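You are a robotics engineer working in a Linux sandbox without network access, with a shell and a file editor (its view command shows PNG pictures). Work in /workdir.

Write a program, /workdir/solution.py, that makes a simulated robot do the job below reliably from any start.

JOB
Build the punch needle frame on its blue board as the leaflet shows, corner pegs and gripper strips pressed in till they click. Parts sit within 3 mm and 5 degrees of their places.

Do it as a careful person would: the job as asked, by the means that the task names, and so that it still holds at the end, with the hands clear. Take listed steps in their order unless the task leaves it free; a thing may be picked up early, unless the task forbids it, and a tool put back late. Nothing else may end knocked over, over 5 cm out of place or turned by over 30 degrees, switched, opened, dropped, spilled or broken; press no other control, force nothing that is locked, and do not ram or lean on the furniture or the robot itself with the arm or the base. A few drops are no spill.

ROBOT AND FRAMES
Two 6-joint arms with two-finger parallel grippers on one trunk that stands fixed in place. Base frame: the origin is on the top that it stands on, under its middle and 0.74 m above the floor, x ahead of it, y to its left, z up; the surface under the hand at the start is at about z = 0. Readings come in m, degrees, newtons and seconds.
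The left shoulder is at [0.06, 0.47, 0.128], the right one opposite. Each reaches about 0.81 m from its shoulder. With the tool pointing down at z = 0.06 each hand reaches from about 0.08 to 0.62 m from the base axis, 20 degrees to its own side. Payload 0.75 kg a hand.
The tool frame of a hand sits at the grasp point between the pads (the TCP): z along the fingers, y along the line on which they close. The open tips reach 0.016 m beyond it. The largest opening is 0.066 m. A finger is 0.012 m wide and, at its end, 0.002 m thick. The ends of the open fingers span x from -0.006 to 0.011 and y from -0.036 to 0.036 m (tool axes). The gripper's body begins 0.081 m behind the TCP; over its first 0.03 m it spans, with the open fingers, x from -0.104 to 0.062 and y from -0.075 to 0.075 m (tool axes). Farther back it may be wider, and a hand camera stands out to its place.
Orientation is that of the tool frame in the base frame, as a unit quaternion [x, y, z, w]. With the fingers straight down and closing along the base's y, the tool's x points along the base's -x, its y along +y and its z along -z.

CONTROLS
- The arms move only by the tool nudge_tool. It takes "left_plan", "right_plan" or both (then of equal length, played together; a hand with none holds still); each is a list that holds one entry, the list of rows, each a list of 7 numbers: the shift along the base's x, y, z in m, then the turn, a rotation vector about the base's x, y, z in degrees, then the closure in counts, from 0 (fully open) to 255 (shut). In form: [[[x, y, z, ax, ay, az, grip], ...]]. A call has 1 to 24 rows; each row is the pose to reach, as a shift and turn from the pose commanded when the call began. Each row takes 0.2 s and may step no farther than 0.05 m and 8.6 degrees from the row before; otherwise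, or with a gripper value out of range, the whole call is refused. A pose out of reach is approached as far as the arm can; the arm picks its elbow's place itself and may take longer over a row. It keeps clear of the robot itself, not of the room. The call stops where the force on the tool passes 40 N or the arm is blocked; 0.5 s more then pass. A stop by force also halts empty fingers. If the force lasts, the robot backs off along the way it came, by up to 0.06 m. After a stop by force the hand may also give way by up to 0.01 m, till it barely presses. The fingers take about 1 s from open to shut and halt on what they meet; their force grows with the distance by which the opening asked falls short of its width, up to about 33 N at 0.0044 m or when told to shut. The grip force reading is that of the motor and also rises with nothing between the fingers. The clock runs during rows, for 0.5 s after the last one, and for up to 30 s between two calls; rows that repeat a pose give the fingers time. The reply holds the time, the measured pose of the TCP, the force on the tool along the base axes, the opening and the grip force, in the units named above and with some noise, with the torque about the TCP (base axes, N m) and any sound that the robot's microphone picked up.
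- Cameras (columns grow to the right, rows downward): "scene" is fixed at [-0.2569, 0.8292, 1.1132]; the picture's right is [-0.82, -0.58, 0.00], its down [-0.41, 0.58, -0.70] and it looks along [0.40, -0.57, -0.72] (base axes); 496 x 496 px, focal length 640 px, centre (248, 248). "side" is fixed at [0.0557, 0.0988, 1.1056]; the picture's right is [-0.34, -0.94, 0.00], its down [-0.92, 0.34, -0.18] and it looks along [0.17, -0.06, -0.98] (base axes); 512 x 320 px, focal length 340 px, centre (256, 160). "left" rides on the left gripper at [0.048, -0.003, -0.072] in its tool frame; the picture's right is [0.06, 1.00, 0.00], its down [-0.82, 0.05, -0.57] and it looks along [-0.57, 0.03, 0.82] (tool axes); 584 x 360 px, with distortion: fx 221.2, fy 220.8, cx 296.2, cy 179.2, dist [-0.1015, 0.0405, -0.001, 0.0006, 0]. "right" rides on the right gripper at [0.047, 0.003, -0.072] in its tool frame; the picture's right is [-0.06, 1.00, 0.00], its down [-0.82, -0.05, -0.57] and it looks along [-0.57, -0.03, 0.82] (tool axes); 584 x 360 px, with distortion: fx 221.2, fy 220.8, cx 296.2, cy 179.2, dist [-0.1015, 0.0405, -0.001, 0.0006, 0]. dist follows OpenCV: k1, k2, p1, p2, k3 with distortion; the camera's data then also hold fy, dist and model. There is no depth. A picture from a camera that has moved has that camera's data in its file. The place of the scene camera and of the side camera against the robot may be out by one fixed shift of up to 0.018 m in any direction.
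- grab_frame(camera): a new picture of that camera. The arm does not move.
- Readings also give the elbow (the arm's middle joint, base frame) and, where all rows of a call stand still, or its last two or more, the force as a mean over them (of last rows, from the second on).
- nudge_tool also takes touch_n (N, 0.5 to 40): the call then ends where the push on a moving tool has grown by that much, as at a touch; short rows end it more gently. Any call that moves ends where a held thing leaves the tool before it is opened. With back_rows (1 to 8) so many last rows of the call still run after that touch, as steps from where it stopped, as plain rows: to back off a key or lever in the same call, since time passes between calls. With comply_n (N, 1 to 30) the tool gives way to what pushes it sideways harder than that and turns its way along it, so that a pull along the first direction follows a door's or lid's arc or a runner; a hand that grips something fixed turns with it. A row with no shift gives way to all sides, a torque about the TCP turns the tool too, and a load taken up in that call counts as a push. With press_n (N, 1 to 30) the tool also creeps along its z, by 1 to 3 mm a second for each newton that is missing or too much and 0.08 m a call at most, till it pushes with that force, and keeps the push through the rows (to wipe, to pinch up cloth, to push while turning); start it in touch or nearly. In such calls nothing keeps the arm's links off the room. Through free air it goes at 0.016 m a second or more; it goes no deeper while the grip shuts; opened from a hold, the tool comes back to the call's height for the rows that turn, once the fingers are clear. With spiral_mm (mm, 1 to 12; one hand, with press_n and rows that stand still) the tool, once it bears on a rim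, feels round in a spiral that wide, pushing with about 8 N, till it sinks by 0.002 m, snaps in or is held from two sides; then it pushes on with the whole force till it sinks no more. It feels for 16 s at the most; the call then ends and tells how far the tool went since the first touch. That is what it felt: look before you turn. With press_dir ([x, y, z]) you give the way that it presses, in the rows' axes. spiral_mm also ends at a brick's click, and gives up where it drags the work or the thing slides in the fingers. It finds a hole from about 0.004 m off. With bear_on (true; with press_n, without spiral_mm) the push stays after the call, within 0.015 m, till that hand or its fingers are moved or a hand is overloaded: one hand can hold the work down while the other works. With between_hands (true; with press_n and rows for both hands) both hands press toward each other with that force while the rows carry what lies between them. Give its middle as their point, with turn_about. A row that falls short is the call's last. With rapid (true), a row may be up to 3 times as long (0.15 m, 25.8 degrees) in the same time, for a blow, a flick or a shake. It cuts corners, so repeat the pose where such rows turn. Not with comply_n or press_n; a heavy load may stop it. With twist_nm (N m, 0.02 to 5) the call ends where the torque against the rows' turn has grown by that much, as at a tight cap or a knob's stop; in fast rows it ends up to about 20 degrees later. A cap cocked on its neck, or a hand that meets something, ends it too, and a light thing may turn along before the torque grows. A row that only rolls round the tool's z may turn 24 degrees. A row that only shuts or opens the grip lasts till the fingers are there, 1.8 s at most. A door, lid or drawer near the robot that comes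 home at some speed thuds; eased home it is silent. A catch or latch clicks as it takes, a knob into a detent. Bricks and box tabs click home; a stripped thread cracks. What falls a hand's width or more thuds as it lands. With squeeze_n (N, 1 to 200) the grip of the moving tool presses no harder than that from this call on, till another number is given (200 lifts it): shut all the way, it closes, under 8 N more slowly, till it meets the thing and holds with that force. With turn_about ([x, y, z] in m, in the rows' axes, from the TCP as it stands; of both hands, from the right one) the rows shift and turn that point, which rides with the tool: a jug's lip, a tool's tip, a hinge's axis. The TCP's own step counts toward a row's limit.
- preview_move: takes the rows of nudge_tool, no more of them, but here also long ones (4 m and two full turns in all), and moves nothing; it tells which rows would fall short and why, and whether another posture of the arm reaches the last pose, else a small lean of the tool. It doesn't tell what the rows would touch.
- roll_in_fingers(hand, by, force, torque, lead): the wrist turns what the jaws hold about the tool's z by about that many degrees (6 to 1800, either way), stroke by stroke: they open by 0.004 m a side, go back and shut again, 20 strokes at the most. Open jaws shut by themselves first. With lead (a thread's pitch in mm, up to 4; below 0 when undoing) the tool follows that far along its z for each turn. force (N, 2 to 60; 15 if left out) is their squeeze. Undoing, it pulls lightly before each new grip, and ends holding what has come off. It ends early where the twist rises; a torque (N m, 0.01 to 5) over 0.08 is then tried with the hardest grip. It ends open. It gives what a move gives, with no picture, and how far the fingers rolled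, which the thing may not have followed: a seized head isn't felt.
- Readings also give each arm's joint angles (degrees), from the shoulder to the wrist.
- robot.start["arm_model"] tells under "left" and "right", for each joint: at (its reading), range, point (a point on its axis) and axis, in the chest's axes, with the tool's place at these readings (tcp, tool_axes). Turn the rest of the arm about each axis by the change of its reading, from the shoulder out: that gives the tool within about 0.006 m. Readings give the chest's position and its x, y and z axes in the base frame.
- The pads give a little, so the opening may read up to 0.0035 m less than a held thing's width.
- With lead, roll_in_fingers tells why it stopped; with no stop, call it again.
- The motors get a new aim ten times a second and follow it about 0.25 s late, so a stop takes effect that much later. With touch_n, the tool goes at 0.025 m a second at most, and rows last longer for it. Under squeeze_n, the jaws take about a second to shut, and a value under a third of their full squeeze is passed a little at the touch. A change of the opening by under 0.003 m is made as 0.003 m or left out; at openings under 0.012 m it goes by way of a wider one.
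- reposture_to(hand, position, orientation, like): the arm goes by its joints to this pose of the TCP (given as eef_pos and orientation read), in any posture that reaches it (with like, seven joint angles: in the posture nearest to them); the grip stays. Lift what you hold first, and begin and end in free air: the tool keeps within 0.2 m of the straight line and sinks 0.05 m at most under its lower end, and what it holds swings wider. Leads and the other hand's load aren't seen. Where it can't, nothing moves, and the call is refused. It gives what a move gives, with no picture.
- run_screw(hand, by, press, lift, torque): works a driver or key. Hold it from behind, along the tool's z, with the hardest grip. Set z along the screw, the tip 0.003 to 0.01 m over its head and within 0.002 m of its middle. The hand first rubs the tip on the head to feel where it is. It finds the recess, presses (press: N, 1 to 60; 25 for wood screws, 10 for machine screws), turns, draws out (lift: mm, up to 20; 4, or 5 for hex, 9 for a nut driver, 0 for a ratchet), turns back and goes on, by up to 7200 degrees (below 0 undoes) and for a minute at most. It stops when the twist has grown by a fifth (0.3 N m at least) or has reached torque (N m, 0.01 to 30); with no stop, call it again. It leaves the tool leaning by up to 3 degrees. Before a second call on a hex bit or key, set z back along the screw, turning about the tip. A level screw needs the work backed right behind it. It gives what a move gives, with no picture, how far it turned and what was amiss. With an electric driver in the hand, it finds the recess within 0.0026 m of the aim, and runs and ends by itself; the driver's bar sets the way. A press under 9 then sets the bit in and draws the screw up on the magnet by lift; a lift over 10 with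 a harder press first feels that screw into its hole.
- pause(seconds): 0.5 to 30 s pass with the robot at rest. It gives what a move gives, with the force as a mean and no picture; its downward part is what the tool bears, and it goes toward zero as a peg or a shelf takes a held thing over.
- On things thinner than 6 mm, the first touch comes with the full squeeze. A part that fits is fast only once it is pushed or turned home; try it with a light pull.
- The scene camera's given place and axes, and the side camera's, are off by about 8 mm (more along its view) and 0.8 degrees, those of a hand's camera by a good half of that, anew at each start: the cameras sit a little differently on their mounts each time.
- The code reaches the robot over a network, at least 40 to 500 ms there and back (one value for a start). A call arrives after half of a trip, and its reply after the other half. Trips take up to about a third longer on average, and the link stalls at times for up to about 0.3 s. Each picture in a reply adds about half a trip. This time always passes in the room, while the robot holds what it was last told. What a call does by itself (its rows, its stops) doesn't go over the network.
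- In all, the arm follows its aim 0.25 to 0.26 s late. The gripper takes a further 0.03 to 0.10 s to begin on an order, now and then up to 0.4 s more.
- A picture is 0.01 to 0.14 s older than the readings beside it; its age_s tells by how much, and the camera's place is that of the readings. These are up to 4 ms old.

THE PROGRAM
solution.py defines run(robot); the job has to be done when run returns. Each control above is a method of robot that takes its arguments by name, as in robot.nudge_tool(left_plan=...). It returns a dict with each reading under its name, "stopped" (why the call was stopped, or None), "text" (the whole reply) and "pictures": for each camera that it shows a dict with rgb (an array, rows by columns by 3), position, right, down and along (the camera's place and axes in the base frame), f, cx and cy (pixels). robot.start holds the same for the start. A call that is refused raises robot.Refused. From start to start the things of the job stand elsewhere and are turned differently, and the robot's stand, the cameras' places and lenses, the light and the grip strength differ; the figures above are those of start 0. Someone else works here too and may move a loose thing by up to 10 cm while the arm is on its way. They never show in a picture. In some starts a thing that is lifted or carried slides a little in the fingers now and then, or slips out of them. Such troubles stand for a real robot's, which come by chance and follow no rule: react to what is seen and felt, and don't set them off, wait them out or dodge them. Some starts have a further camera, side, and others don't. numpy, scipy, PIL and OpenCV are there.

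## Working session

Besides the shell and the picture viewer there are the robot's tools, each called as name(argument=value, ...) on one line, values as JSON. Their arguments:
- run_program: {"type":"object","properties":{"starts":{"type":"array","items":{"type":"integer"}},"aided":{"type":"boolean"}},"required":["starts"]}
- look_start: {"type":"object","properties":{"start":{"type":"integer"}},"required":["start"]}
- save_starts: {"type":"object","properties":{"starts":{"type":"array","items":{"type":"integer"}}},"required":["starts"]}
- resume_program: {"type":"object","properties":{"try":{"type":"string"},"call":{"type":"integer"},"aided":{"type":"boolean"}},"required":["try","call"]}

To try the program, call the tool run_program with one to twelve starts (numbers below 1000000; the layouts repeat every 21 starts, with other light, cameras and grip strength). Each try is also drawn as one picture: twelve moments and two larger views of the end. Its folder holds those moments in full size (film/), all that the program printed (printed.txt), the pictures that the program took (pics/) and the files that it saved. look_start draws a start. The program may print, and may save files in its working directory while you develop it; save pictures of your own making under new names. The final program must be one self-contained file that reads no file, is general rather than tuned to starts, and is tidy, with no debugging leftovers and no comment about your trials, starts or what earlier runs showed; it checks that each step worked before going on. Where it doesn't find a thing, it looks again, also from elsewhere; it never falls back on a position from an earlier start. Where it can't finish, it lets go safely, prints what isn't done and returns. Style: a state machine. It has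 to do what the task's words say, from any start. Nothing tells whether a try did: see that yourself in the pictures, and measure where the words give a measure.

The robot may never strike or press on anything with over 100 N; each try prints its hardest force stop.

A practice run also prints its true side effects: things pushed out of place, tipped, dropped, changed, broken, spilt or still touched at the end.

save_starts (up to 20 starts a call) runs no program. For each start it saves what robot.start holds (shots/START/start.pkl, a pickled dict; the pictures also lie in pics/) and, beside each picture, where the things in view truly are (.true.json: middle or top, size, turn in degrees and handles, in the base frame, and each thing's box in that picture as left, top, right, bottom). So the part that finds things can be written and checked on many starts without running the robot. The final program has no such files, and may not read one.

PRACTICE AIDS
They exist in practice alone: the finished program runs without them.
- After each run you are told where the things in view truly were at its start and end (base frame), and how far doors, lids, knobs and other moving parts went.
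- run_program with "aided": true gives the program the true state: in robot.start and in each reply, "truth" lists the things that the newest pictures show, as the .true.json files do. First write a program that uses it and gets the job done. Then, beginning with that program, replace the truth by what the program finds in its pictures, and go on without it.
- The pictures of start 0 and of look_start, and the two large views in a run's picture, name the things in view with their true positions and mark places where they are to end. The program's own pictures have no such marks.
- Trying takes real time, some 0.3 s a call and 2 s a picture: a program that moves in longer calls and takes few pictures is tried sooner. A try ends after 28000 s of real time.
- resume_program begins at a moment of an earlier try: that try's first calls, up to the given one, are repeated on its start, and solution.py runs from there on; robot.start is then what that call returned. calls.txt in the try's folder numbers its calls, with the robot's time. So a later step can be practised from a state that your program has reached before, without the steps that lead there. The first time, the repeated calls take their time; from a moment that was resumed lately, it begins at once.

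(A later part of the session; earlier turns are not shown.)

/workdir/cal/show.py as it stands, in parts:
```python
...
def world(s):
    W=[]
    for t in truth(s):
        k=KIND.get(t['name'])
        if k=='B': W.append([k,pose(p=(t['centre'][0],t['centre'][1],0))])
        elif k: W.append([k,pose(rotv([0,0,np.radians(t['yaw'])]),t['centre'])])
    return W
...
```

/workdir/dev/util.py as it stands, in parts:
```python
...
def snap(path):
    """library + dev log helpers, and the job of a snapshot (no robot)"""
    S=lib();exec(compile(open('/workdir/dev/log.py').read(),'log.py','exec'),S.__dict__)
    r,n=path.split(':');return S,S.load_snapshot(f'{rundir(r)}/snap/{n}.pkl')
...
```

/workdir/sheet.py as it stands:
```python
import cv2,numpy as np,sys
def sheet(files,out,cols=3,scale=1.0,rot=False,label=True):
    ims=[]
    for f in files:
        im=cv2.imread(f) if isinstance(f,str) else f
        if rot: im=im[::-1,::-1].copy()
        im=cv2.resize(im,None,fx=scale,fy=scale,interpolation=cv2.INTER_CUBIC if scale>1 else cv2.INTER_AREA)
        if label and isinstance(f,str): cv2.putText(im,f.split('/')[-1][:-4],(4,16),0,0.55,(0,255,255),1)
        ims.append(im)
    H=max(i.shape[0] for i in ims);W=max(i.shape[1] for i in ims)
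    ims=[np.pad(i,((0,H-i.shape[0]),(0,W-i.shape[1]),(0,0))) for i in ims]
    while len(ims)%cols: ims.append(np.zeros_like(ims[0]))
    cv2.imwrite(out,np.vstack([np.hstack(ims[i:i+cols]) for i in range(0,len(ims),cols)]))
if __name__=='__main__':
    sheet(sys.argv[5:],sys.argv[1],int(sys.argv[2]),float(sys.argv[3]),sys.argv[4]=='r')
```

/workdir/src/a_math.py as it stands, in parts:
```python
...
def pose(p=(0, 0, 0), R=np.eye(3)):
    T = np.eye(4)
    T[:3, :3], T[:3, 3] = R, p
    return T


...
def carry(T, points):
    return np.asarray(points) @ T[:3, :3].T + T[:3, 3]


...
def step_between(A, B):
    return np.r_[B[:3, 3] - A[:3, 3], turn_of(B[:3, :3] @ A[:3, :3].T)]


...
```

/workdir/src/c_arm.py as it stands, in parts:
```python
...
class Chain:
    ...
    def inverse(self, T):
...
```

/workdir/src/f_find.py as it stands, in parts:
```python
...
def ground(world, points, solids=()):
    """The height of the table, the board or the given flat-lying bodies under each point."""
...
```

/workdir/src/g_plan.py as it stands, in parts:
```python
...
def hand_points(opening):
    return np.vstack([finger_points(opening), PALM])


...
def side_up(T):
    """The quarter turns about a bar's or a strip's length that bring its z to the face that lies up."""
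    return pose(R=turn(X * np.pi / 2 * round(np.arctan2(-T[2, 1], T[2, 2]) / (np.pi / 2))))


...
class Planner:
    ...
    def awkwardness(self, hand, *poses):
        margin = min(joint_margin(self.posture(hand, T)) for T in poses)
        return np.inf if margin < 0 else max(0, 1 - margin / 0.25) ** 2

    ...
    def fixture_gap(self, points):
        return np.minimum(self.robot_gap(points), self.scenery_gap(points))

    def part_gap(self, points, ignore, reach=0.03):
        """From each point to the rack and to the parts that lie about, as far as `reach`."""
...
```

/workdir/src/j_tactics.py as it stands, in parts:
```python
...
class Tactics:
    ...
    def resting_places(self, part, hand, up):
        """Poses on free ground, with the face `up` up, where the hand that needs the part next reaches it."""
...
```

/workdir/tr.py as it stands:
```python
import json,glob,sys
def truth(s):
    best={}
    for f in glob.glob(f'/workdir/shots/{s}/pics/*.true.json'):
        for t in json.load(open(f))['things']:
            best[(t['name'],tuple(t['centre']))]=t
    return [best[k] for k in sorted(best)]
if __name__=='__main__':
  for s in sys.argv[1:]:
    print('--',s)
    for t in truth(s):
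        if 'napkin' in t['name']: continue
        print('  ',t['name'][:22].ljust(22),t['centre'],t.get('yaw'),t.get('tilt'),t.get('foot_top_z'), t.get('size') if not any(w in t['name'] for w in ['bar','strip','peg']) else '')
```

```bash
cd /workdir; cat src/e_*.py
```

```text
# ------------------------------------------------------------------ what is known

HANDS = ("left", "right")
OFFSET, SAG, BASE, TOOL, DRIFT, MOUNT = (slice(a, b) for a, b in ((0, 6), (6, 10), (10, 16), (16, 22), (22, 28), (28, 34)))
ARM_TERMS = 34


def six(shift, angle):
    return np.r_[np.broadcast_to(shift, 3), np.broadcast_to(angle, 3)].astype(float)


DRIFT_SPREAD = six(0.0003, 0.0012)
ARM_SPREAD = np.r_[0.012, 0.008, 0.012, 0.035, 0.035, 0.04, 0.001, 0.002, 0.005, 0.005,
                   six((0.006, 0.003, 0.002), (0.004, 0.008, 0.003)), six(0.0006, 0.003), DRIFT_SPREAD, six(0.005, 0.005)]
MODEL_ERROR = np.diag(six(0.00015, 0.0015) ** 2)
GOOD, SURE = 0.65, 0.88
MOVED = {kind: six((0.004, 0.004, 0.002), (0.03, 0.03, 0.05)) for kind in KIT}
MOVED.update(board=six((0.003, 0.003, 0), (0, 0, 0.008)), peg=six((0.003, 0.003, 0.002), (0.1, 0.1, 0.2)))
SLIPPED, ROLLED = six((0.004, 0.0005, 0.003), (0.02, 0.12, 0.02)), six((0.0004, 0.0004, 0), (0, 0, 0.01))


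def camera_pose(frame):
    u, _, v = np.linalg.svd(np.array([frame["right"], frame["down"], frame["along"]]).T)
    return pose(frame["position"], u @ v)


def unspun(T, way):
    """A round part's pose, turned about its own z till its x points most nearly that way."""
    y = unit(np.cross(T[:3, 2], way))
    return pose(T[:3, 3], np.c_[np.cross(y, T[:3, 2]), y, T[:3, 2]])


def hanging(T, down):
    """A peg's pose with its x toward `down`, unless the peg itself points that way."""
    return unspun(T, down if abs(T[:3, 2] @ down) < 0.9 else X)


@dataclass(eq=False)
class Body:
    """The board or a part. T is its pose in the room, or in the tool frame of the hand that holds it."""
    kind: str
    slot: slice
    T: np.ndarray = None
    holder: str = None
    width: float = 0.0
    last_place: np.ndarray = None
    seen: int = -1
    missed: int = 0
    placed: bool = False
    pins_known: bool = False
    moves: int = 0
    failed_grasps: list = field(default_factory=list)

    @property
    def shape(self):
        return SHAPES[self.kind]


class World:
    """A Kalman filter over the errors of both arms and their cameras and the poses of the board and the parts."""

    def __init__(self, arms, start):
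        self.chains = {h: arms[h].chain for h in HANDS}
        self.stated_mount = {h: inverse(arms[h].T) @ camera_pose(start["pictures"][h]) for h in HANDS}
        self.first = {h: i * ARM_TERMS for i, h in enumerate(HANDS)}
        self.errors = {h: np.zeros(ARM_TERMS) for h in HANDS}
        self.last_q = {h: arms[h].q for h in HANDS}
        kinds = ["board"] + [kind for kind, count in KIT.items() for _ in range(count)]
        self.bodies = [Body(kind, slice(2 * ARM_TERMS + 6 * i, 2 * ARM_TERMS + 6 * i + 6)) for i, kind in enumerate(kinds)]
        self.board, self.parts = self.bodies[0], self.bodies[1:]
        self.P = np.diag(np.r_[ARM_SPREAD, ARM_SPREAD, np.zeros(6 * len(kinds))] ** 2)
        self.rng = np.random.default_rng(0)
        self.clock = 0

    def columns(self, hand, terms):
        return slice(self.first[hand] + terms.start, self.first[hand] + terms.stop)

    def tool(self, hand, q):
        """The tool's true pose at these readings, and its twist for each term of the state."""
        e, chain = self.errors[hand], self.chains[hand]
        load = chain.gravity(q)[1:5]
        T, points, axes = chain.forward(q + e[OFFSET] + np.r_[0, e[SAG] * load, 0])
        base = pose(chain.shoulder + e[BASE][:3], turn(e[BASE][3:])) @ pose(-chain.shoulder)
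        T = nudged(base @ T @ nudged(np.eye(4), e[TOOL]), e[DRIFT])
        H = np.zeros((6, len(self.P)))
        H[:, self.columns(hand, OFFSET)] = joints = np.r_[np.cross(points, axes).T, axes.T]
        H[:, self.columns(hand, SAG)] = joints[:, 1:5] * load
        H[:, self.columns(hand, BASE)] = twists(chain.shoulder)
        H[:, self.columns(hand, TOOL)] = twists(T[:3, 3], T[:3, :3])
        H[:, self.columns(hand, DRIFT)] = twists(T[:3, 3])
        return T, H

    def reading_for(self, hand, goal):
        """What the arm must read for the tool to be truly at the goal."""
        aim = goal
        for _ in range(4):
            aim = nudged(aim, step_between(self.tool(hand, self.chains[hand].inverse(aim))[0], goal))
        return aim

    def mount(self, hand):
        return nudged(self.stated_mount[hand], self.errors[hand][MOUNT])

    def camera(self, picture):
        T, H = self.tool(picture.hand, picture.q)
        C = T @ self.mount(picture.hand)
        H[:, self.columns(picture.hand, MOUNT)] = twists(C[:3, 3], T[:3, :3])
        return C, H

    def locate(self, body):
        """A body's pose in the room, and its twist for each term of the state."""
        parent, H = self.tool(body.holder, self.last_q[body.holder]) if body.holder else (np.eye(4), np.zeros((6, len(self.P))))
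        T = parent @ body.T
        H[:, body.slot] = twists(T[:3, 3], parent[:3, :3])
        return T, H

    def put(self, body, T, spread, holder=None):
        """Starts a body's estimate anew."""
        body.T, body.holder, body.missed = T, holder, 0
        self.P[body.slot, :] = self.P[:, body.slot] = 0
        self.loosen(body, spread)

    def forget(self, body):
        body.last_place = self.locate(body)[0][:3, 3]
        body.T, body.holder, body.missed, body.placed, body.failed_grasps = None, None, 0, False, []

    def loose_parts(self):
        return [part for part in self.parts if part.T is not None and not part.holder and not part.placed]

    def rehome(self, body, holder):
        """From now on the body moves with that hand, or stays in the room."""
        T, H = self.locate(body)
        parent, parent_terms = self.tool(holder, self.last_q[holder]) if holder else (np.eye(4), 0)
        J = np.eye(len(self.P))
        J[body.slot] = np.linalg.solve(twists(T[:3, 3], parent[:3, :3]), H - parent_terms)
        self.P = J @ self.P @ J.T
        body.T, body.holder = inverse(parent) @ T, holder

    def grip(self, body, hand, planned):
        """The closing pads centre the body and square it; along them it stays where it was."""
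        self.rehome(body, hand)
        tip = pose(FINGER_TIP)
        if body.kind == "peg":
            body.T = unspun(body.T, planned[:3, 0])
        slip = step_between(tip, body.T @ inverse(planned) @ tip)
        free = np.array([1, 0, 1, 0, 1, 0])
        body.T = nudged(tip, slip * free) @ inverse(tip) @ planned
        self.P[body.slot, :] *= free[:, None]
        self.P[:, body.slot] *= free
        self.loosen(body, six(0.0004, 0.05 if body.kind == "peg" else (0.012, 0.012, 0.005)))
        body.placed = False

    def save(self):
        return self.P.copy(), {h: e.copy() for h, e in self.errors.items()}, [body.T for body in self.bodies]

    def restore(self, saved):
        self.P, self.errors = saved[0].copy(), {h: e.copy() for h, e in saved[1].items()}
        for body, T in zip(self.bodies, saved[2]):
            body.T, body.missed = T, 0

    def loosen(self, body, spread):
        self.loosen_together([body], spread, FINGER_TIP if body.holder else body.T[:3, 3])

    def loosen_together(self, bodies, spread, pivot):
        """Allows that the bodies have shifted, and turned about the pivot, as one."""
        J = np.zeros((len(self.P), 6))
        for body in bodies:
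            J[body.slot] = twists(pivot - body.T[:3, 3]) * spread
        self.P = self.P + J @ J.T

    def follow_arm(self, hand, q):
        """The part of the arm's error that no term explains is forgotten as the arm moves on."""
        keep = np.exp(-norm(q - self.last_q[hand]) / 0.4 - 0.01)
        drift = self.columns(hand, DRIFT)
        self.errors[hand][DRIFT] *= keep
        self.P[drift, :] *= keep
        self.P[:, drift] *= keep
        self.P[drift, drift] += np.diag(DRIFT_SPREAD ** 2) * (1 - keep ** 2)
        self.last_q[hand] = q

    def shift_state(self, change):
        for hand in HANDS:
            self.errors[hand] = self.errors[hand] + change[self.columns(hand, slice(0, ARM_TERMS))]
        for body in self.bodies:
            if body.T is not None:
                T = nudged(body.T, change[body.slot])
                body.T = unspun(T, body.T[:3, 0]) if body.kind == "peg" else T

    def relation(self, picture, body):
        """The camera's and the body's pose, and the body's step against the camera for each term of the state."""
        C, camera_terms = self.camera(picture)
        T, body_terms = self.locate(body) if body else self.tool(picture.hand, picture.q)
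        return C, T, twists(-T[:3, 3]) @ (body_terms - camera_terms)

    def absorb(self, picture, body, match):
        """Corrects the state by a match that was made with the present covariance."""
        C, T, H = self.relation(picture, body)
        cross = self.P @ H.T
        cover = H @ cross + MODEL_ERROR
        wanted = inverse(C) @ nudged(T, (H @ cross) @ np.linalg.solve(cover, match.step))
        gain = np.linalg.solve(cover, cross.T).T
        self.shift_state(gain @ match.step)
        C, T, _ = self.relation(picture, body)
        self.shift_state(gain @ step_between(T, C @ wanted))
        self.P -= cross @ np.linalg.solve(np.eye(6) + match.information @ cover, match.information) @ cross.T
        self.P = (self.P + self.P.T) / 2

    def constrain(self, H, gap, spread, gate=np.inf):
        """Takes in that H times the state's error is `gap`, unless that is too unlikely."""
        cross = self.P @ H.T
        weigh = np.linalg.inv(H @ cross + np.diag(spread ** 2))
        if gap @ weigh @ gap > gate ** 2:
            return False
        self.shift_state(cross @ weigh @ gap)
        self.P -= cross @ weigh @ cross.T
        return True

    def screens(self, body):
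        """What may stand between a camera and the body."""
        return [(other.shape, self.locate(other)[0], -2e-4 if other.placed else 5e-4)
                for other in self.bodies if other is not body and other.T is not None]

    def match(self, picture, body):
        """Fits a body (None for the camera's own fingers) to the picture; None where too little of it shows."""
        C, T, H = self.relation(picture, body)
        cover = H @ self.P @ H.T + MODEL_ERROR
        if body is None:
            outline = Outline(picture, C, finger_shape(picture.width), T, [], own=True)
        else:
            outline = Outline(picture, C, body.shape, T, self.screens(body))
        if outline.count < 12 or outline.scant and outline.sway(cover) > 1.5:
            return None
        match = outline.fit(cover, self.rng)
        return match if match.count >= max(12, outline.count / 3) and (match.quality > 0.8 or not outline.scant) else None

    def learn_mount(self, pictures):
        """Finds how one camera truly sits on its gripper from the outline of the fingers."""
        for picture in sorted(pictures, key=lambda p: -getattr(self.match(p, None), "quality", 0)):
            match = self.match(picture, None)
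            if match and match.quality > 0.85:
                self.absorb(picture, None, match)

    def observe(self, picture):
        """Fits all that the picture should show, the surest first, and notes what has moved or is gone."""
        self.clock += 1
        self.follow_arm(picture.hand, picture.q)
        picture.mask_fingers(self.mount(picture.hand))
        picture.matches = {}
        for body in sorted((b for b in self.bodies if b.T is not None), key=self.doubt):
            if body.kind == "peg" and not (body.holder or body.placed):
                self.loosen(body, ROLLED)
            match = self.match(picture, body)
            if match is None:
                continue
            if match.quality < SURE:
                tight = self.P
                self.loosen(body, SLIPPED if body.holder else MOVED[body.kind])
                wide = self.match(picture, body)
                if wide and wide.count >= 20 and wide.quality > max(GOOD + 0.1, match.quality + 0.1):
                    match = wide
                else:
                    self.P = tight
            picture.matches[body] = match
            if match.quality > GOOD:
                self.absorb(picture, body, match)
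                self.lay_flat(body)
                body.seen, body.missed = self.clock, 0
            elif match.quality < 0.45 and match.edges < 0.7 and match.count >= 20:
                body.missed += 1
        picture.camera = self.camera(picture)[0]

    def doubt(self, body):
        """How far the body's middle may be off."""
        return np.sqrt(np.trace(self.P[body.slot, body.slot][:3, :3]))

    def on_felt(self, points, margin=0.0):
        return (abs(carry(inverse(self.board.T), points)[..., :2]) < FELT_HALF - margin).all(-1)

    def lay_flat(self, body):
        """A part that is seen lying about level on the felt or the table lies exactly so."""
        if body.holder or body is self.board:
            return
        peg, centre = body.kind == "peg", body.T[:3, 3]
        if peg:
            body.T = hanging(body.T, -Z)
        axis = np.argmax(abs(body.T[2, :3]))
        tilt = swing(body.T[:3, axis] * np.sign(body.T[2, axis]), Z)
        gap = np.r_[BOARD_TOP * self.on_felt(centre) + body.shape.high[axis] - centre[2], tilt[:2]]
        near = abs(gap[0]) < 0.002 and norm(tilt) < (0.12 if peg else 0.03)
        even = self.on_felt(centre, 0.015) or not self.on_felt(carry(body.T, body.shape.corners), -0.006).any()
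        if near and even and self.P[body.slot, body.slot][2, 2] > 0.0002 ** 2:
            spread = np.array([0.0003, 0.03, 0.03] if peg else [0.00015, 0.002, 0.002])
            self.constrain(np.eye(len(self.P))[body.slot][2:5], gap, spread, gate=4)
```

```bash
cd /workdir; cat dev/ed.py dev/util.py dev/n.sh dev/tv.py build.sh; ls runs | tail -5; ls runs/028*/snap; dev/n.sh 028 | tail -30
```

```text
def sub(f,a,b):
    f='/workdir/src/'+[x for x in __import__('os').listdir('/workdir/src') if x[0]==f][0]
    s=open(f).read();assert s.count(a)==1,(f,s.count(a),a);open(f,'w').write(s.replace(a,b))
def span(f,a,b,new):
    f='/workdir/src/'+[x for x in __import__('os').listdir('/workdir/src') if x[0]==f][0]
    s=open(f).read();assert s.count(a)==1,(f,s.count(a),a);i=s.index(a);j=s.index(b,i+1) if b else len(s);open(f,'w').write(s[:i]+new+s[j:])
import sys,pickle,cv2,numpy as np,glob,os
sys.path.insert(0,'/workdir')
from sheet import sheet
from tr import truth
np.set_printoptions(suppress=True,precision=3,linewidth=200)
def rundir(r): return r if os.path.isdir(r) else glob.glob('/workdir/runs/'+r+'*')[0]
def readlog(r,name='log.pkl'):
    L=[];f=open(rundir(r)+'/'+name,'rb')
    while True:
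        try:L.append(pickle.load(f))
        except (EOFError,pickle.UnpicklingError): return L
def frames(r):
    """(n, hand, picture dict, last reading)"""
    d=rundir(r);last=None;out=[];F=iter(sorted((f for f in glob.glob(d+'/pics/*.png') if not os.path.basename(f).startswith('000_')),key=lambda f:int(os.path.basename(f).split('_')[0])))
    for n,name,kw,rep in readlog(r):
        if 'left_eef_pos' in rep:last=rep
        if name in('grab_frame','start'):
            for h,p in rep['pictures'].items():
                f=next(F) if n else f'{d}/pics/000_{h}.png'
                if h in('left','right'): out.append((n,h,dict(p,n=n,rgb=cv2.imread(f)[:,:,::-1].copy()),last))
    return out
def lib(*mods):
    import types
    m=types.ModuleType('sol');sys.modules['sol']=m
    for f in sorted(glob.glob('/workdir/src/*.py')):
        if not mods or os.path.basename(f)[0] in mods: exec(compile(open(f).read(),f,'exec'),m.__dict__)
    return m
def snap(path):
    """library + dev log helpers, and the job of a snapshot (no robot)"""
    S=lib();exec(compile(open('/workdir/dev/log.py').read(),'log.py','exec'),S.__dict__)
    r,n=path.split(':');return S,S.load_snapshot(f'{rundir(r)}/snap/{n}.pkl')
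def plot(panels,path='/workdir/v/a.png',w=1400,h=190):
    """panels: list of (title,[series])"""
    col=[(200,80,0),(0,110,255),(0,160,0),(0,0,200),(160,0,160),(90,90,90)];ims=[]
    for t,ss in panels:
        im=np.full((h,w,3),255,np.uint8);lo=min(np.min(s) for s in ss);hi=max(np.max(s) for s in ss)+1e-9;n=max(len(s) for s in ss)
        Y=lambda v:int(h-8-(v-lo)/(hi-lo)*(h-16));X=lambda i:int(45+i*(w-55)/max(n-1,1))
        st=10**np.floor(np.log10((hi-lo)/2));st*=2 if (hi-lo)/st>10 else 1
        for v in np.arange(np.ceil(lo/st)*st,hi,st): cv2.line(im,(45,Y(v)),(w,Y(v)),(225,)*3);cv2.putText(im,'%g'%round(v,4),(0,Y(v)+4),0,.4,(0,0,0))
        for i in range(0,n,10 if n<300 else 50): cv2.line(im,(X(i),0),(X(i),h),(235,)*3);cv2.putText(im,str(i),(X(i),h-1),0,.3,(0,0,0))
        for s,c in zip(ss,col):
            P=np.array([(X(i),Y(v)) for i,v in enumerate(s)],np.int32);cv2.polylines(im,[P],False,c,1,cv2.LINE_AA)
            for p in P: cv2.circle(im,tuple(p),1,c,-1)
        cv2.putText(im,t,(50,14),0,.5,(0,0,0));ims.append(im)
    cv2.imwrite(path,np.vstack(ims))
#!/bin/bash
# n.sh RUN [all] : notes
d=$(ls -d /workdir/runs/$1* | head -1)
if [ "$2" = all ]; then sed -n "/^$3 /,\$p" $d/notes.txt | awk -v e=${4:-99999} '$1+0<=e'; else grep -vE "  look|settle|frame $" $d/notes.txt | cut -c1-170; fi
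"""tv.py run n0 n1 word.. : truth vs estimates"""
from util import *
r,a,b=sys.argv[1],int(sys.argv[2]),int(sys.argv[3]);K={l[0]:l for l in readlog(r,'looks.pkl')}
KI={'long frame bar':(1,2),'short frame bar':(3,4),'long gripper strip':(5,6),'short gripper strip':(7,8),'corner peg':(9,10,11,12)}
want=[int(x) for x in sys.argv[4:]]
for n,name,kw,x in readlog(r):
    if a<=n<=b and name=='grab_frame' and n in K:
        o=[]
        for t in x.get('truth',[]):
            if t['name'] in KI:
                c=lambda T:(T[:3,3]-(.0035*T[:3,2] if 'peg' in t['name'] else 0))
                C=[(np.linalg.norm(c(K[n][3][i])-t['centre']),i) for i in KI[t['name']] if K[n][3][i] is not None]
                if C and min(C)[1] in want:
                    i=min(C)[1];T=K[n][3][i];o.append((i,f"p{i} {(np.array(t['centre'])*1e3).astype(int)} y{t['yaw']:.0f} t{t['tilt']} est {(c(T)*1e3).round(1)} y{np.degrees(np.arctan2(T[1,0],T[0,0])):.1f} t{np.degrees(np.arccos(min(1,T[2,2]))):.1f}"))
        print(n,' | '.join(s for i,s in sorted(o)))
    elif a<=n<=b and '-f' in os.environ.get('F','') and 'left_ft_force' in x: print('   ',n,name,x['left_eef_pos'],x['left_ft_force'],x.get('stopped'))
#!/bin/bash
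# build.sh files... -> solution.py
cd /workdir; cat "$@" > solution.py; python3 -c "import ast;ast.parse(open('solution.py').read())" && wc -l solution.py
024_start30
025_start30
026_start30
027_start30
028_start30
147.pkl
257.pkl
262.pkl
267.pkl
272.pkl
277.pkl
282.pkl
287.pkl
292.pkl
297.pkl
302.pkl
307.pkl
312.pkl
317.pkl
322.pkl
327.pkl
332.pkl
337.pkl
342.pkl
347.pkl
352.pkl
357.pkl
362.pkl
367.pkl
372.pkl
377.pkl
382.pkl
387.pkl
392.pkl
397.pkl
402.pkl
407.pkl
412.pkl
417.pkl
422.pkl
427.pkl
432.pkl
437.pkl
442.pkl
447.pkl
452.pkl
457.pkl
462.pkl
467.pkl
472.pkl
477.pkl
482.pkl
487.pkl
492.pkl
497.pkl
502.pkl
457 SETBACK no place for the short bar in hand was found
457 RECOVER t=570
462   frame 1:[2.7 3.3 1.8]
462 SETBACK no place for the short bar in hand was found
462 RECOVER t=575
467   frame 1:[2.7 3.3 1.8]
467 SETBACK no place for the short bar in hand was found
467 RECOVER t=580
472   frame 1:[2.7 3.3 1.8]
472 SETBACK no place for the short bar in hand was found
472 RECOVER t=586
477   frame 1:[2.7 3.3 1.8]
477 SETBACK no place for the short bar in hand was found
477 RECOVER t=591
482   frame 1:[2.7 3.3 1.8]
482 SETBACK no place for the short bar in hand was found
482 RECOVER t=596
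487   frame 1:[2.7 3.2 1.8]
487 SETBACK no place for the short bar in hand was found
487 RECOVER t=602
492   frame 1:[2.7 3.2 1.9]
492 SETBACK no place for the short bar in hand was found
492 RECOVER t=607
497   frame 1:[2.7 3.2 1.9]
497 SETBACK no place for the short bar in hand was found
497 RECOVER t=612
502   frame 1:[2.7 3.2 1.9]
502 SETBACK no place for the short bar in hand was found
502 FINISH t=617
504 END cpu 10 setbacks 51
```

```bash
cd /workdir/dev; export OMP_NUM_THREADS=1; cat > q.py <<'E'
from util import *
S,j=snap('028:257')
p=[p for p in j.world.parts if p.holder][0]
print(S.step_between(np.eye(4),p.T), p.width)
up=S.side_up(S.pose(R=S.DOWN)@p.T);print(up)
G=j.tactics.resting_places(p,p.holder,up);print(len(G))
for c,T in G[:8]:
    tool=T@S.inverse(p.T)
    pts=S.carry(tool,S.hand_points(p.width+.012))
    print(round(c,2),T[:3,3],j.planner.awkwardness(p.holder,tool),(pts[:,2]-S.ground(j.world,pts)).min(),j.planner.part_gap(pts,p,.01).min(),j.planner.fixture_gap(pts).min())
E
python3 q.py; cat ../src/f_*.py | head -80
```

```text
[ 0.    0.   -0.    0.    2.74 -0.02] 0.03
[[1. 0. 0. 0.]
 [0. 1. 0. 0.]
 [0. 0. 1. 0.]
 [0. 0. 0. 1.]]
16
0.49 [0.27 0.41 0.02] 0 -0.005481628564327202 0.01 0.024425182357831393
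0.49 [0.27 0.41 0.02] 0 -0.005481628564327202 0.01 0.04871167561570136
0.49 [0.27 0.41 0.02] 0.08541235682845977 -0.005481628564327202 0.01 0.01504883832212596
0.49 [0.27 0.41 0.02] 0 -0.0054816285643272 0.01 0.08821789284947967
1.09 [0.14 0.23 0.01] 0.4314045872574287 -0.005481628564327202 0.01 -0.0008915617316662128
1.09 [0.14 0.23 0.01] 0 -0.005481628564327202 0.01 0.09078888476092768
1.1 [0.12 0.24 0.01] 0.08753225853521988 -0.005481628564327202 0.01 0.002156902499226593
1.1 [0.12 0.24 0.01] 0 -0.005481628564327202 0.01 0.07130122271295594

# ------------------------------------------------------------------ finding things


class TopView:
    """Pictures laid onto a map of the bench, the steepest and nearest view counting most."""

    LOW, CELL, CELLS = np.array([-0.1, -0.76]), 0.002, (350, 740)

    def __init__(self, pictures):
        self.pictures = pictures
        self.points = np.zeros((*self.CELLS, 3), np.float32)
        self.points[..., :2] = self.LOW + self.CELL * np.moveaxis(np.indices(self.CELLS), 0, 2)

    def layers(self, heights, sources):
        """The maps of some images of each picture, taken at these heights, and where anything was seen."""
        self.points[..., 2] = heights
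        sums, total = 0, np.zeros(self.CELLS, np.float32)
        for picture in self.pictures:
            local = carry(inverse(picture.camera).astype(np.float32), self.points)
            squared = (local ** 2).sum(2)
            pixels = picture.project(local)
            shown = (lookup(picture.room, pixels) > 2) & (local[..., 2] ** 2 > 0.2 * squared) & (local[..., 2] > 0)
            weight = (shown * (squared < 0.33) * (picture.camera[2, 3] / squared / 3) ** 6).astype(np.float32)
            sums = sums + weight * np.array([lookup(image, pixels) for image in sources(picture)])
            total += weight
        return sums / np.maximum(total, 1e-9) / 255, total > 1e-4

    def kernel(self, boxes, yaw, rim):
        """Weights that sum to one inside the boxes (x0, x1, half width) and to minus one in a rim round them."""
        reach = int((max(np.hypot(max(-a, b), w) for a, b, w in boxes) + 1.5 * rim) / self.CELL) + 1
        u, v = np.tensordot(turn(-Z * yaw)[:2, :2], (np.indices((2 * reach + 1,) * 2) - reach) * self.CELL, 1)
        gap = np.min([np.maximum(np.maximum(a - u, u - b), abs(v) - w) for a, b, w in boxes], axis=0)
        inside, round_it = gap < 0, (gap > rim / 3) & (gap < rim)
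        return (inside / inside.sum() - round_it / round_it.sum()).astype(np.float32)

    def peaks(self, scores, yaws, count, apart):
        """The best places as (score, x, y, yaw), given a map of scores for each yaw."""
        best, best_yaw = np.full(self.CELLS, -1, np.float32), np.zeros(self.CELLS)
        for yaw in yaws:
            score = scores(yaw)
            best_yaw[score > best] = yaw
            best = np.maximum(best, score)
        i, j = np.nonzero(best >= cv2.dilate(best, np.ones((2 * int(apart / self.CELL) + 1,) * 2)))
        order = np.argsort(-best[i, j])[:count]
        return [(best[a, b], *self.points[a, b, :2].astype(float), best_yaw[a, b]) for a, b in zip(i[order], j[order])]

    def slide(self, layer, boxes, yaw, rim):
        return cv2.filter2D(layer.astype(np.float32), -1, self.kernel(boxes, yaw, rim), borderType=cv2.BORDER_REPLICATE)

    def shift(self, layer, by):
        move = np.float32([[1, 0, -by[1] / self.CELL], [0, 1, -by[0] / self.CELL]])
        return cv2.warpAffine(layer, move, layer.shape[::-1])


def ground(world, points, solids=()):
    """The height of the table, the board or the given flat-lying bodies under each point."""
    heights = BOARD_TOP * (abs(carry(inverse(world.board.T), points)[..., :2]) < BOARD_HALF).all(-1)
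    for body in solids:
        local = carry(inverse(body.T), points)[..., :2]
        for box in body.shape.boxes:
            top = carry(body.T, (box[:3] + box[3:]) / 2)[2] + (box[5] - box[2]) / 2
            heights = np.maximum(heights, top * ((local > box[:2]) & (local < box[3:5])).all(-1))
    return heights


def resting(world, kind, x, y, yaw, solids=()):
    """The pose in which a part comes to rest there: a peg on its side, the others right way up."""
    shape, way = SHAPES[kind], turn(Z * yaw) @ X
    if kind == "peg":
        floor = ground(world, np.array([x, y, 0]) + way * HEAD_LENGTH / 2, solids)
        return flat(x, y, floor + HEAD_RADIUS, yaw) @ pose(R=turn(Y * np.pi / 2))
    along = np.linspace(-1, 1, 40) * shape.high[0]
    floor = ground(world, np.array([x, y, 0]) + np.outer(along, way), solids)
    slopes = (floor[None, 20:] - floor[:20, None]) / (along[None, 20:] - along[:20, None])
    middles = floor[:20, None] - slopes * along[:20, None]
    best = np.unravel_index(middles.argmax(), middles.shape)
    return flat(x, y, middles[best] + shape.high[2], yaw) @ pose(R=turn(-Y * np.arctan(slopes[best])))
```

```bash
cd /workdir; cat src/d_*.py; sed -n '80,$p' src/f_*.py
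```

```text
# ------------------------------------------------------------------ pictures


def lookup(image, pixels):
    pixels = pixels.astype(np.float32)
    return cv2.remap(image, pixels[..., 0], pixels[..., 1], cv2.INTER_LINEAR, borderMode=cv2.BORDER_REPLICATE)


class Picture:
    """One frame of a hand camera, with the joint angles and the opening that it was taken at."""

    def __init__(self, frame, hand, q, width):
        self.hand, self.q, self.width = hand, q, width
        self.focal = np.array([frame["f"], frame.get("fy", frame["f"])])
        self.centre = np.array([frame["cx"], frame["cy"]])
        self.dist = np.array(frame.get("dist", np.zeros(5)))
        self.rgb = frame["rgb"]
        self.size = np.array(self.rgb.shape[1::-1])
        self.tone = cv2.GaussianBlur(np.sqrt(self.rgb.astype(np.float32) + 4), (0, 0), 0.6)
        self.chances = self.room = self.camera = None
        self.matches = {}

    def project(self, points):
        """Pixels of points in the camera's frame."""
        xy = points[..., :2] / np.maximum(points[..., 2:], 1e-4)
        k1, k2, p1, p2, k3 = self.dist
        x, y = xy[..., 0], xy[..., 1]
        r2 = np.minimum(x * x + y * y, 5)
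        skewed = np.stack([2 * p1 * x * y + p2 * (r2 + 2 * x * x), p1 * (r2 + 2 * y * y) + 2 * p2 * x * y], -1)
        return (xy * (1 + r2 * (k1 + r2 * (k2 + r2 * k3)))[..., None] + skewed) * self.focal + self.centre

    def mask_fingers(self, mount):
        """Notes for each pixel how far it is from the fingers and from the picture's border."""
        free = np.ones(self.rgb.shape[:2], np.uint8)
        for side in (1, -1):
            corners = finger_lines(self.width, side)
            corners = np.vstack([corners, corners[-1] + side * 0.12 * Y])
            pixels = self.project(carry(inverse(mount), np.linspace(corners[:-1], corners[1:], 8, axis=1).reshape(-1, 3)))
            pixels = np.vstack([pixels, (pixels[-1, 0], 900), (pixels[0, 0], 900)])
            cv2.fillPoly(free, [pixels.round().astype(np.int32)], 0)
        free[[0, -1]] = free[:, [0, -1]] = 0
        self.room = cv2.distanceTransform(free, cv2.DIST_L2, 3)

    def room_at(self, points):
        """The room round the pixels of points in the camera's frame; zero where they don't show."""
        pixels = np.clip(self.project(points), 0, self.size - 1).round().astype(int)
        ahead = (points[..., 2] > 0.02) & (norm(points[..., :2], axis=-1) < 2.1 * points[..., 2])
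        return self.room[pixels[..., 1], pixels[..., 0]] * ahead

    def ribbing(self, shape, T):
        """How strongly the face of a strip that lies toward T's z is ribbed by pins; zero where it doesn't show."""
        along, across = np.meshgrid(np.arange(-100, 100) * 0.0005, np.arange(-10, 11) * 0.0005)
        local = carry(inverse(self.camera) @ T, np.dstack([along, across, np.full_like(along, STRIP_WIDTH / 2)]))
        pixels = self.project(local)
        shown = (self.room_at(local) > 3) & (lookup(self.chances[shape.stuff], pixels) > 60)
        window = np.hanning(200) * cv2.blur(shown.astype(float), (21, 1)) ** 2 * (self.room_at(local) > 3)
        if unit(carry(inverse(T), self.camera[:3, 3]) - Z * STRIP_WIDTH / 2)[2] < 0.35 or window.mean() < 0.1:
            return 0.0
        tone = lookup(self.tone, pixels).mean(2)
        waves = np.exp(2j * np.pi * np.outer(along[0], np.linspace(0.93, 1.07, 7) / PIN_PITCH))
        power = abs((tone / cv2.blur(tone, (21, 1)) - 1) * window @ waves) ** 2
        return np.median(np.sqrt(power.reshape(3, 7, -1).mean(1).max(1))) / window.sum(1).mean()


class Palette:
    """Tells the materials by their colours, taken against the felt's so that a camera's tint drops out.

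    A colour is its log brightness, log red over green and log blue over green. Each row gives a material,
    a weight, a mean colour and the lower triangle of the root of its covariance."""

    SHADES = (
        (FELT, 0.25, (-0.31, 0.04, -0.03), (0.174, 0.001, 0.040, 0.003, -0.018, 0.028)),
        (FELT, 1.75, (0.01, 0.01, 0.00), (0.124, 0.003, 0.032, 0.001, -0.014, 0.017)),
        (WOOD, 0.15, (0.15, 0.58, -0.75), (0.239, -0.019, 0.037, 0.042, -0.044, 0.047)),
        (WOOD, 1.64, (0.64, 0.50, -0.65), (0.133, -0.018, 0.030, 0.029, -0.033, 0.035)),
        (WOOD, 0.21, (0.24, 0.49, -0.62), (0.186, -0.008, 0.038, 0.001, -0.054, 0.032)),
        (ORANGE, 0.32, (-0.05, 0.80, -0.89), (0.314, -0.025, 0.037, 0.013, -0.056, 0.097)),
        (ORANGE, 0.68, (0.30, 0.72, -0.67), (0.200, -0.064, 0.048, 0.083, -0.094, 0.059)),
        (RED, 0.10, (-0.40, 1.36, -0.32), (0.207, -0.041, 0.083, 0.035, -0.052, 0.068)),
        (RED, 0.90, (0.05, 1.23, -0.32), (0.122, -0.051, 0.067, 0.009, -0.011, 0.022)),
        (GREEN, 0.12, (-0.24, 0.04, -0.96), (0.176, -0.006, 0.034, 0.018, -0.024, 0.068)),
        (GREEN, 0.88, (0.10, 0.09, -0.85), (0.126, 0.002, 0.021, 0.014, 0.035, 0.064)),
        (BROWN, 0.22, (-0.19, 0.53, -0.46), (0.371, -0.047, 0.095, 0.040, -0.153, 0.061)),
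        (BROWN, 0.78, (-0.02, 0.56, -0.45), (0.233, -0.012, 0.055, 0.011, -0.072, 0.035)),
        (ROBOT, 0.60, (-0.82, 0.36, -0.32), (0.208, -0.032, 0.036, 0.040, -0.024, 0.043)),
        (ROBOT, 0.40, (-0.38, 0.28, -0.23), (0.219, -0.009, 0.028, 0.002, -0.027, 0.036)),
        (OTHER, 1.26, (0.00, 0.59, -0.68), (0.150, -0.018, 0.029, 0.056, -0.083, 0.052)),
        (OTHER, 0.24, (0.25, 0.47, -0.41), (0.199, -0.034, 0.041, 0.061, -0.058, 0.048)),
        (OTHER, 1.00, (0.77, 0.32, -0.33), (0.270, -0.024, 0.029, 0.035, -0.027, 0.025)),
        (OTHER, 0.30, (0.27, 0.53, -1.11), (0.217, -0.022, 0.023, 0.024, -0.043, 0.097)),
    )
    AXES = np.array([[1 / 3, 1 / 3, 1 / 3], [1, -1, 0], [0, -1, 1]], np.float32)
    LOW, STEP, CELLS = np.array([-1.6, -0.3, -1.5]), np.array([0.1, 0.02, 0.02]), (30, 100, 90)

    def __init__(self):
        colours = self.LOW + self.STEP * np.indices(self.CELLS).reshape(3, -1).T
        density = np.zeros((OTHER + 1, len(colours)))
        density[OTHER] = 1.0
        for stuff, weight, mean, triangle in self.SHADES:
            root = np.zeros((3, 3))
            root[np.tril_indices(3)] = triangle
            squares = (((colours - mean) @ np.linalg.inv(root).T) ** 2).sum(1)
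            density[stuff] += weight / np.linalg.det(root) * (1 + squares / 9) ** -6
        self.table = (255 * density / density.sum(0)).astype(np.uint8)
        self.felts = {}

    def classify(self, picture):
        colour = np.log(cv2.GaussianBlur(picture.rgb.astype(np.float32), (0, 0), 0.7) + 6) @ self.AXES.T
        sample = colour[::3, ::3].reshape(-1, 3)
        blue = sample[(sample[:, 2] - sample[:, 1] > 0.18) & (sample[:, 0] > 3.4)]
        felts = self.felts.setdefault(picture.hand, [])
        if len(blue) > 1000 and len(felts) < 15:
            felts.append(np.median(blue, axis=0))
        felt = np.median(felts, axis=0) if felts else np.array([4.3, -0.22, 0.19])
        cell = np.clip((colour - (felt + self.LOW - self.STEP / 2)) / self.STEP, 0, np.array(self.CELLS) - 1).astype(np.int32)
        picture.chances = self.table[:OTHER, np.ravel_multi_index(np.moveaxis(cell, 2, 0), self.CELLS)]


@dataclass
class Match:
    """How a shape fits a picture: the step to its best pose, what the edges tell about it, and how well they agree."""
    step: np.ndarray
    information: np.ndarray
    count: int
    edges: float
    fill: float
    pixels: np.ndarray
    agrees: np.ndarray

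    @property
    def quality(self):
        return self.edges * min(1.0, self.fill / 0.6)


class Outline:
    """The edge points of one shape that a camera can see."""

    def __init__(self, picture, camera, shape, T, screens, own=False):
        self.picture, self.to_camera, self.T = picture, inverse(camera), T
        eye = carry(inverse(T), camera[:3, 3])
        point, tangent, outward, shown, outline = shape.seen_from(eye)
        local = carry(self.to_camera @ T, point)
        skip = np.ceil(3.5 * norm(local, axis=1) / picture.focal[0] / shape.spacing).astype(int)
        keep = shown & (shape.rank % skip == 0) & (local[:, 2] < 0.5)
        facing = keep.sum()
        if own:
            pixels = picture.project(local)
            keep, outline = (pixels > 6).all(1) & (pixels < picture.size - 6).all(1), np.ones(len(point), bool)
        else:
            keep &= picture.room_at(local) > 3
            keep[keep] = ~shape.hides(point[keep], eye, -2e-4)
        for other, pose_of_other, margin in screens:
            into = inverse(pose_of_other)
            keep[keep] = ~other.hides(carry(into @ T, point[keep]), carry(into, camera[:3, 3]), margin)
        self.point, self.tangent, self.outward = point[keep], tangent[keep], outward[keep]
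        self.outline, self.stuff = outline[keep], shape.stuffs[keep]
        self.count = int(keep.sum())
        self.scant = self.count < min(45, 0.3 * facing)
        crosswise = abs(self.tangent[:, np.argmax(shape.high - shape.low)]) < 0.7
        self.weight = np.where(crosswise, np.clip(0.5 * (~crosswise).sum() / max(crosswise.sum(), 1), 1, 4), 1.0)

    def place(self, step):
        """Pixels, outward normals, and how far each pixel moves along its normal with the shape's step."""
        T = nudged(self.T, step)
        M = self.to_camera @ T
        local = carry(M, self.point)
        moved = self.picture.project(local + 1e-5 * np.r_[np.zeros((1, 3)), self.to_camera[:3, :3].T][:, None])
        pixels, slope = moved[0], np.moveaxis(moved[1:] - moved[0], 0, 2) / 1e-5
        along = unit(np.einsum("nij,nj->ni", slope, self.tangent @ T[:3, :3].T))
        normal = np.c_[-along[:, 1], along[:, 0]]
        pull = np.einsum("ni,nij->nj", normal, slope)
        sign = np.where((pull * (self.outward @ T[:3, :3].T)).sum(1) < 0, -1.0, 1.0)[:, None]
        pull *= sign
        return pixels, normal * sign, np.c_[pull, np.cross(self.point @ T[:3, :3].T, pull)]

    def scan(self, pixels, normal, reach):
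        """The strength of edges along each normal, in steps of half a pixel."""
        offsets = np.arange(-reach - 0.5, reach + 0.6, 0.5)
        tone = lookup(self.picture.tone, pixels[:, None] + normal[:, None] * offsets[:, None])
        return norm(tone[:, 2:] - tone[:, :-2], axis=2)

    def likeness(self, pixels, normal, offsets, stuffs):
        """How much the pixels along each normal look like that point's stuff."""
        out = np.zeros((self.count, len(offsets)), np.float32)
        for stuff in np.unique(stuffs):
            mine = stuffs == stuff
            out[mine] = lookup(self.picture.chances[stuff], pixels[mine, None] + normal[mine, None] * offsets[:, None])
        return out / 255

    def sway(self, cover):
        """By how many pixels the edges may be off."""
        slope = self.place(np.zeros(6))[2]
        return np.percentile(np.sqrt(np.einsum("ni,ij,nj->n", slope, cover, slope)), 90)

    def search(self, step, cover, rng):
        """The likeliest step, found by drawing from the covariance and scoring edges and colours."""
        pixels, normal, slope = self.place(step)
        reach = int(np.clip(3 * self.sway(cover), 2, 45))
        side = int(np.clip(reach / 2, 2, 8))
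        inside = np.cumsum(self.likeness(pixels, normal, np.arange(-reach - side, reach + side + 0.1, 0.5), self.stuff), axis=1)
        contrast = (2 * inside[:, 2 * side:-2 * side] - inside[:, :-4 * side] - inside[:, 4 * side:]) / (2 * side)
        strength = self.scan(pixels, normal, reach)
        peaks = strength >= cv2.dilate(strength, np.ones((1, 3)))
        peaks = (peaks * strength / (strength + 0.5)).astype(np.float32)
        root = np.linalg.cholesky(cover + 1e-14 * np.eye(6))
        start = np.linalg.solve(root, step)
        mean, scale, rows = start, np.eye(6), np.arange(self.count)
        for blur in (max(reach / 6, 1), max(reach / 14, 0.8), 0.7, 0.5):
            ridge = cv2.GaussianBlur(peaks, (8 * int(blur + 1) + 1, 1), 2 * blur) * np.sqrt(2 * np.pi) * 2 * min(blur, 1.5)
            score = (np.minimum(ridge, 1) * 0.6 + contrast * self.outline[:, None]) * self.weight[:, None] / self.weight.sum()
            tries = mean + np.r_[np.zeros((1, 6)), rng.standard_normal((199, 6))] @ scale.T
            column = np.rint(2 * ((tries - start) @ (slope @ root).T + reach)).astype(int)
            gain = (score[rows, np.clip(column, 0, 4 * reach)] * (abs(column - 2 * reach) <= 2 * reach)).sum(1)
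            best = tries[np.argsort(0.006 * (tries ** 2).sum(1) - gain)[:14]]
            mean, scale = best[0], np.linalg.cholesky(np.cov(best.T) + 0.08 * scale @ scale.T)
        return root @ mean, reach

    def fit(self, cover, rng):
        """The best of as many searches as the doubt about the pose calls for."""
        matches = []
        while True:
            step, reach = self.search(np.zeros(6), cover, rng)
            if reach > 10:
                step = self.search(step, cover / 4, rng)[0]
            matches.append(self.refine(step, cover))
            best = max(matches, key=lambda m: m.quality - 0.002 * m.step @ np.linalg.solve(cover, m.step))
            if len(matches) >= (reach // 12 + 1 if best.quality > 0.9 else reach // 3):
                return best

    def refine(self, step, cover):
        """Draws the shape onto the nearest edges. Blur may make the whole outline a little wider or narrower."""
        rows, swell = np.arange(self.count), 0.0
        depths = np.array([-1.5, -2.5, -3.5])
        pixels, normal, _ = self.place(step)
        veiled = self.likeness(pixels, normal, depths, np.full(self.count, ROBOT)).min(1) > 0.6
        trust = self.weight * ((self.stuff == ROBOT) | ~veiled)
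        for reach, tolerance in ((3, 1.2), (2.5, 0.7), (2, 0.5), (2, 0.4)):
            pixels, normal, slope = self.place(step)
            strength = self.scan(pixels, normal, reach)
            offsets = np.arange(-reach, reach + 0.1, 0.5)[1:-1]
            left, middle, right = strength[:, :-2], strength[:, 1:-1], strength[:, 2:]
            merit = (middle >= left) * (middle > right) * middle * np.exp(-(offsets / reach) ** 2)
            k = merit.argmax(1)
            left, middle, right = left[rows, k], middle[rows, k], right[rows, k]
            found = merit[rows, k] > 0.2
            gap = np.where(found, offsets[k] + 0.25 * (left - right) / np.minimum(left - 2 * middle + right, -1e-6), 0)
            miss = gap - swell * self.outline
            weight = found * trust * middle / (middle + 0.5) / (1 + (miss / tolerance) ** 2)
            weight *= min(1, 30 / max(weight.sum(), 1)) / 0.4 ** 2
            target, rim = gap + slope @ step, weight * self.outline
            coupling, firmness = slope.T @ rim, rim.sum() + 1 / 0.25 ** 2
            information = slope.T @ (slope * weight[:, None]) - np.outer(coupling, coupling) / firmness
            pull = slope.T @ (weight * target) - coupling * (rim @ target) / firmness
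            step = cover @ np.linalg.solve(np.eye(6) + information @ cover, pull)
            swell = rim @ (target - slope @ step) / firmness
        agrees = found & (abs(miss) < 0.9)
        share, rim = trust * np.where(self.outline, 1, 0.4) + 1e-9, trust * self.outline + 1e-9
        inner = self.likeness(pixels, normal, depths, self.stuff).max(1)
        return Match(step, information, int((trust > 0).sum()), share @ agrees / share.sum(), rim @ inner / rim.sum(), pixels, agrees)

def find_board(world, pictures):
    top = TopView(pictures)
    (felt, wood), seen = top.layers(BOARD_TOP, lambda p: p.chances[[FELT, WOOD]])
    outline = [(-FELT_HALF[0], FELT_HALF[0], FELT_HALF[1])]
    score, x, y, yaw = top.peaks(lambda a: top.slide(np.where(seen, felt, 0.4), outline, a, 0.05), np.arange(-24, 25, 3) * DEG, 1, 0.01)[0]
    if score < 0.3:
        return False

    def rack_likeness(T):
        near = (abs(carry(inverse(T), top.points) - RACK_CENTRE)[..., :2] < RACK_HALF[:2] + (-0.02, 0.015)).all(-1)
        return wood[near].mean()

    T = max((flat(x, y, 0, yaw), flat(x, y, 0, yaw + np.pi)), key=lambda T: rack_likeness(T) + 0.15 * T[0, 0])
    world.put(world.board, T, six((0.015, 0.02, 0), (0, 0, 0.03)))
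    return True


def lock_on_board(world, pictures):
    """Starts from each of the clearest pictures of one camera in turn, and keeps the fit that most edges agree with."""

    def support(picture):
        match = world.match(picture, world.board)
        return match.count * match.quality ** 3 if match else 0

    ranked = sorted(pictures, key=support, reverse=True)
    before, outcomes = world.save(), []
    for first in range(3):
        world.restore(before)
        for picture in ranked[first:] + ranked[:first]:
            world.observe(picture)
        outcomes.append((sum(map(support, pictures)), world.save()))
    world.restore(max(outcomes, key=lambda outcome: outcome[0])[1])


def hole_likeness(picture):
    """Dark spots in light wood."""
    bright = picture.tone.sum(2)
    around = cv2.morphologyEx(bright, cv2.MORPH_CLOSE, cv2.getStructuringElement(cv2.MORPH_ELLIPSE, (15, 15)))
    wooden = cv2.morphologyEx(picture.chances[WOOD], cv2.MORPH_CLOSE, np.ones((13, 13)))
    return np.clip((1 - bright / around - 0.15) * 3, 0, 1) * wooden


def peg_guesses(world, top, solids):
    (brown,), _ = top.layers(ground(world, top.points, solids) + 0.008, lambda p: [p.chances[BROWN]])
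    outline = [(0, HEAD_LENGTH, HEAD_RADIUS), (-SHANK_LENGTH, 0, SHANK_RADIUS)]
    places = [[world.board.T @ pose(RACK_CENTRE + ((i - 1.5) * RACK_PITCH, 0, RACK_HALF[2]))] for i in range(4)]
    for bar, end in itertools.product(solids, (SHORT_NOTCH, -SHORT_NOTCH)):
        if bar.kind == "short bar" and bar.placed:
            places.append([bar.T @ pose((end, 0, BAR_HEIGHT / 2 + proud)) for proud in (0, 0.005, 0.01, 0.015)])
    for score, x, y, yaw in top.peaks(lambda a: top.slide(brown, outline, a, 0.007), np.arange(0, 360, 15) * DEG, 10, 0.008):
        if score > 0.2:
            lying = resting(world, "peg", x, y, yaw, solids)
            head = carry(lying, Z * HEAD_LENGTH / 2)
            places.append([pose(head, turn(Z * a * DEG)) @ pose(-head) @ lying for a in (0, 45, -45, 90, -90, 135, -135, 180)]
                          + [pose(head + Z * (HEAD_LENGTH - HEAD_RADIUS), DOWN)])
    return places


def guesses(world, pictures, kind):
    """Likely places of parts of one kind, each as a list of poses to choose from."""
    top, shape = TopView(pictures), SHAPES[kind]
    solids = [b for b in world.bodies if b.T is not None and not b.holder and b.kind in ("board", "long bar", "short bar")]
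    if kind == "peg":
        return peg_guesses(world, top, solids)
    heights = ground(world, top.points) + 0.013 if "bar" in kind else ground(world, top.points, solids) + 0.008
    outline = [(shape.low[0], shape.high[0], shape.high[1])]
    (colour, holes), seen = top.layers(heights, lambda p: [p.chances[shape.stuff], hole_likeness(p) if kind == "long bar" else p.room * 0])
    if kind == "long bar":
        rack = (abs(carry(inverse(world.board.T), top.points) - RACK_CENTRE)[..., :2] < RACK_HALF[:2] + 0.008).all(-1)
        colour = np.where(seen & ~rack & world.on_felt(top.points, 0.004), colour, 0.1)
        holes = cv2.dilate(np.where(rack, 0, holes).astype(np.float32), np.ones((5, 5)))

    def scores(yaw):
        score = top.slide(colour, outline, yaw, 0.012)
        if kind == "long bar":
            half = turn(Z * yaw)[:2, 0] * LONG_NOTCH
            score += 0.6 * np.minimum(top.shift(holes, half), top.shift(holes, -half))
        return score

    def poses(x, y, yaw):
        low, high = resting(world, kind, x, y, yaw), resting(world, kind, x, y, yaw, solids)
        levels = [low] if np.allclose(low, high) else [low, high] if "bar" in kind else [high, shifted(high, -Z * GROOVE_DEPTH), low]
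        return [T @ pose(R=turn(X * roll * DEG)) for roll in ((0, 90, -90, 180) if "bar" in kind else (0,)) for T in levels]

    return [poses(*place) for score, *place in top.peaks(scores, np.arange(0, 180, 3) * DEG, 6, 0.012) if score > 0.2]


def put_to_test(world, pictures, part, T):
    """Fits a guess to the pictures that show it best; gives how well it fits, and the better pose."""
    screens = world.screens(part)

    def worth(picture):
        local = carry(inverse(picture.camera) @ T, part.shape.corners * 0.8)
        return (picture.room_at(local) > 3).mean() ** 2 / norm(local.mean(0)) ** 2

    cover = np.diag((six(0.002, (0.08, 0.08, 0.25)) if part.kind == "peg" else six((0.004, 0.004, 0.002), (0.04, 0.04, 0.04))) ** 2)
    qualities = []
    for picture in sorted(pictures, key=worth, reverse=True)[:4]:
        outline = Outline(picture, picture.camera, part.shape, T, screens)
        if outline.count >= 10 and len(qualities) < 3:
            match = outline.fit(cover, world.rng)
            qualities.append(match.quality)
            if match.quality > 0.5:
                T, cover = nudged(T, match.step), np.linalg.inv(np.linalg.inv(cover) + match.information) + np.diag(six(0.0007, 0.005) ** 2)
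            elif len(qualities) == 2 and max(qualities) < 0.5:
                break
    return (np.mean(sorted(qualities)[-2:]) if qualities else 0), T


def find_parts(world, pictures):
    """Looks in the pictures for the parts whose places aren't known."""
    for kind in KIT:
        lost = [part for part in world.parts if part.kind == kind and part.T is None]
        found = []
        for poses in guesses(world, pictures, kind) if lost else []:
            tests = []
            for T in poses:
                quality, T = put_to_test(world, pictures, lost[0], T)
                tests.append((quality - 0.04 * bool(tests), T))
                if quality > SURE:
                    break
            found.append(max(tests, key=lambda test: test[0]))
        for quality, T in sorted(found, key=lambda test: -test[0]):
            core = carry(T, np.linspace(0.6 * SHAPES[kind].low, 0.6 * SHAPES[kind].high, 5) * (Z if kind == "peg" else X))
            taken = any(other.shape.distance(carry(inverse(world.locate(other)[0]), core)).mean() < 0.002
                        for other in world.parts if other.kind == kind and other.T is not None)
            if lost and quality > GOOD and not taken:
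                part = lost.pop()
                world.put(part, T, six(0.0015, 0.12 if kind == "peg" else 0.025))
                part.pins_known = False
```

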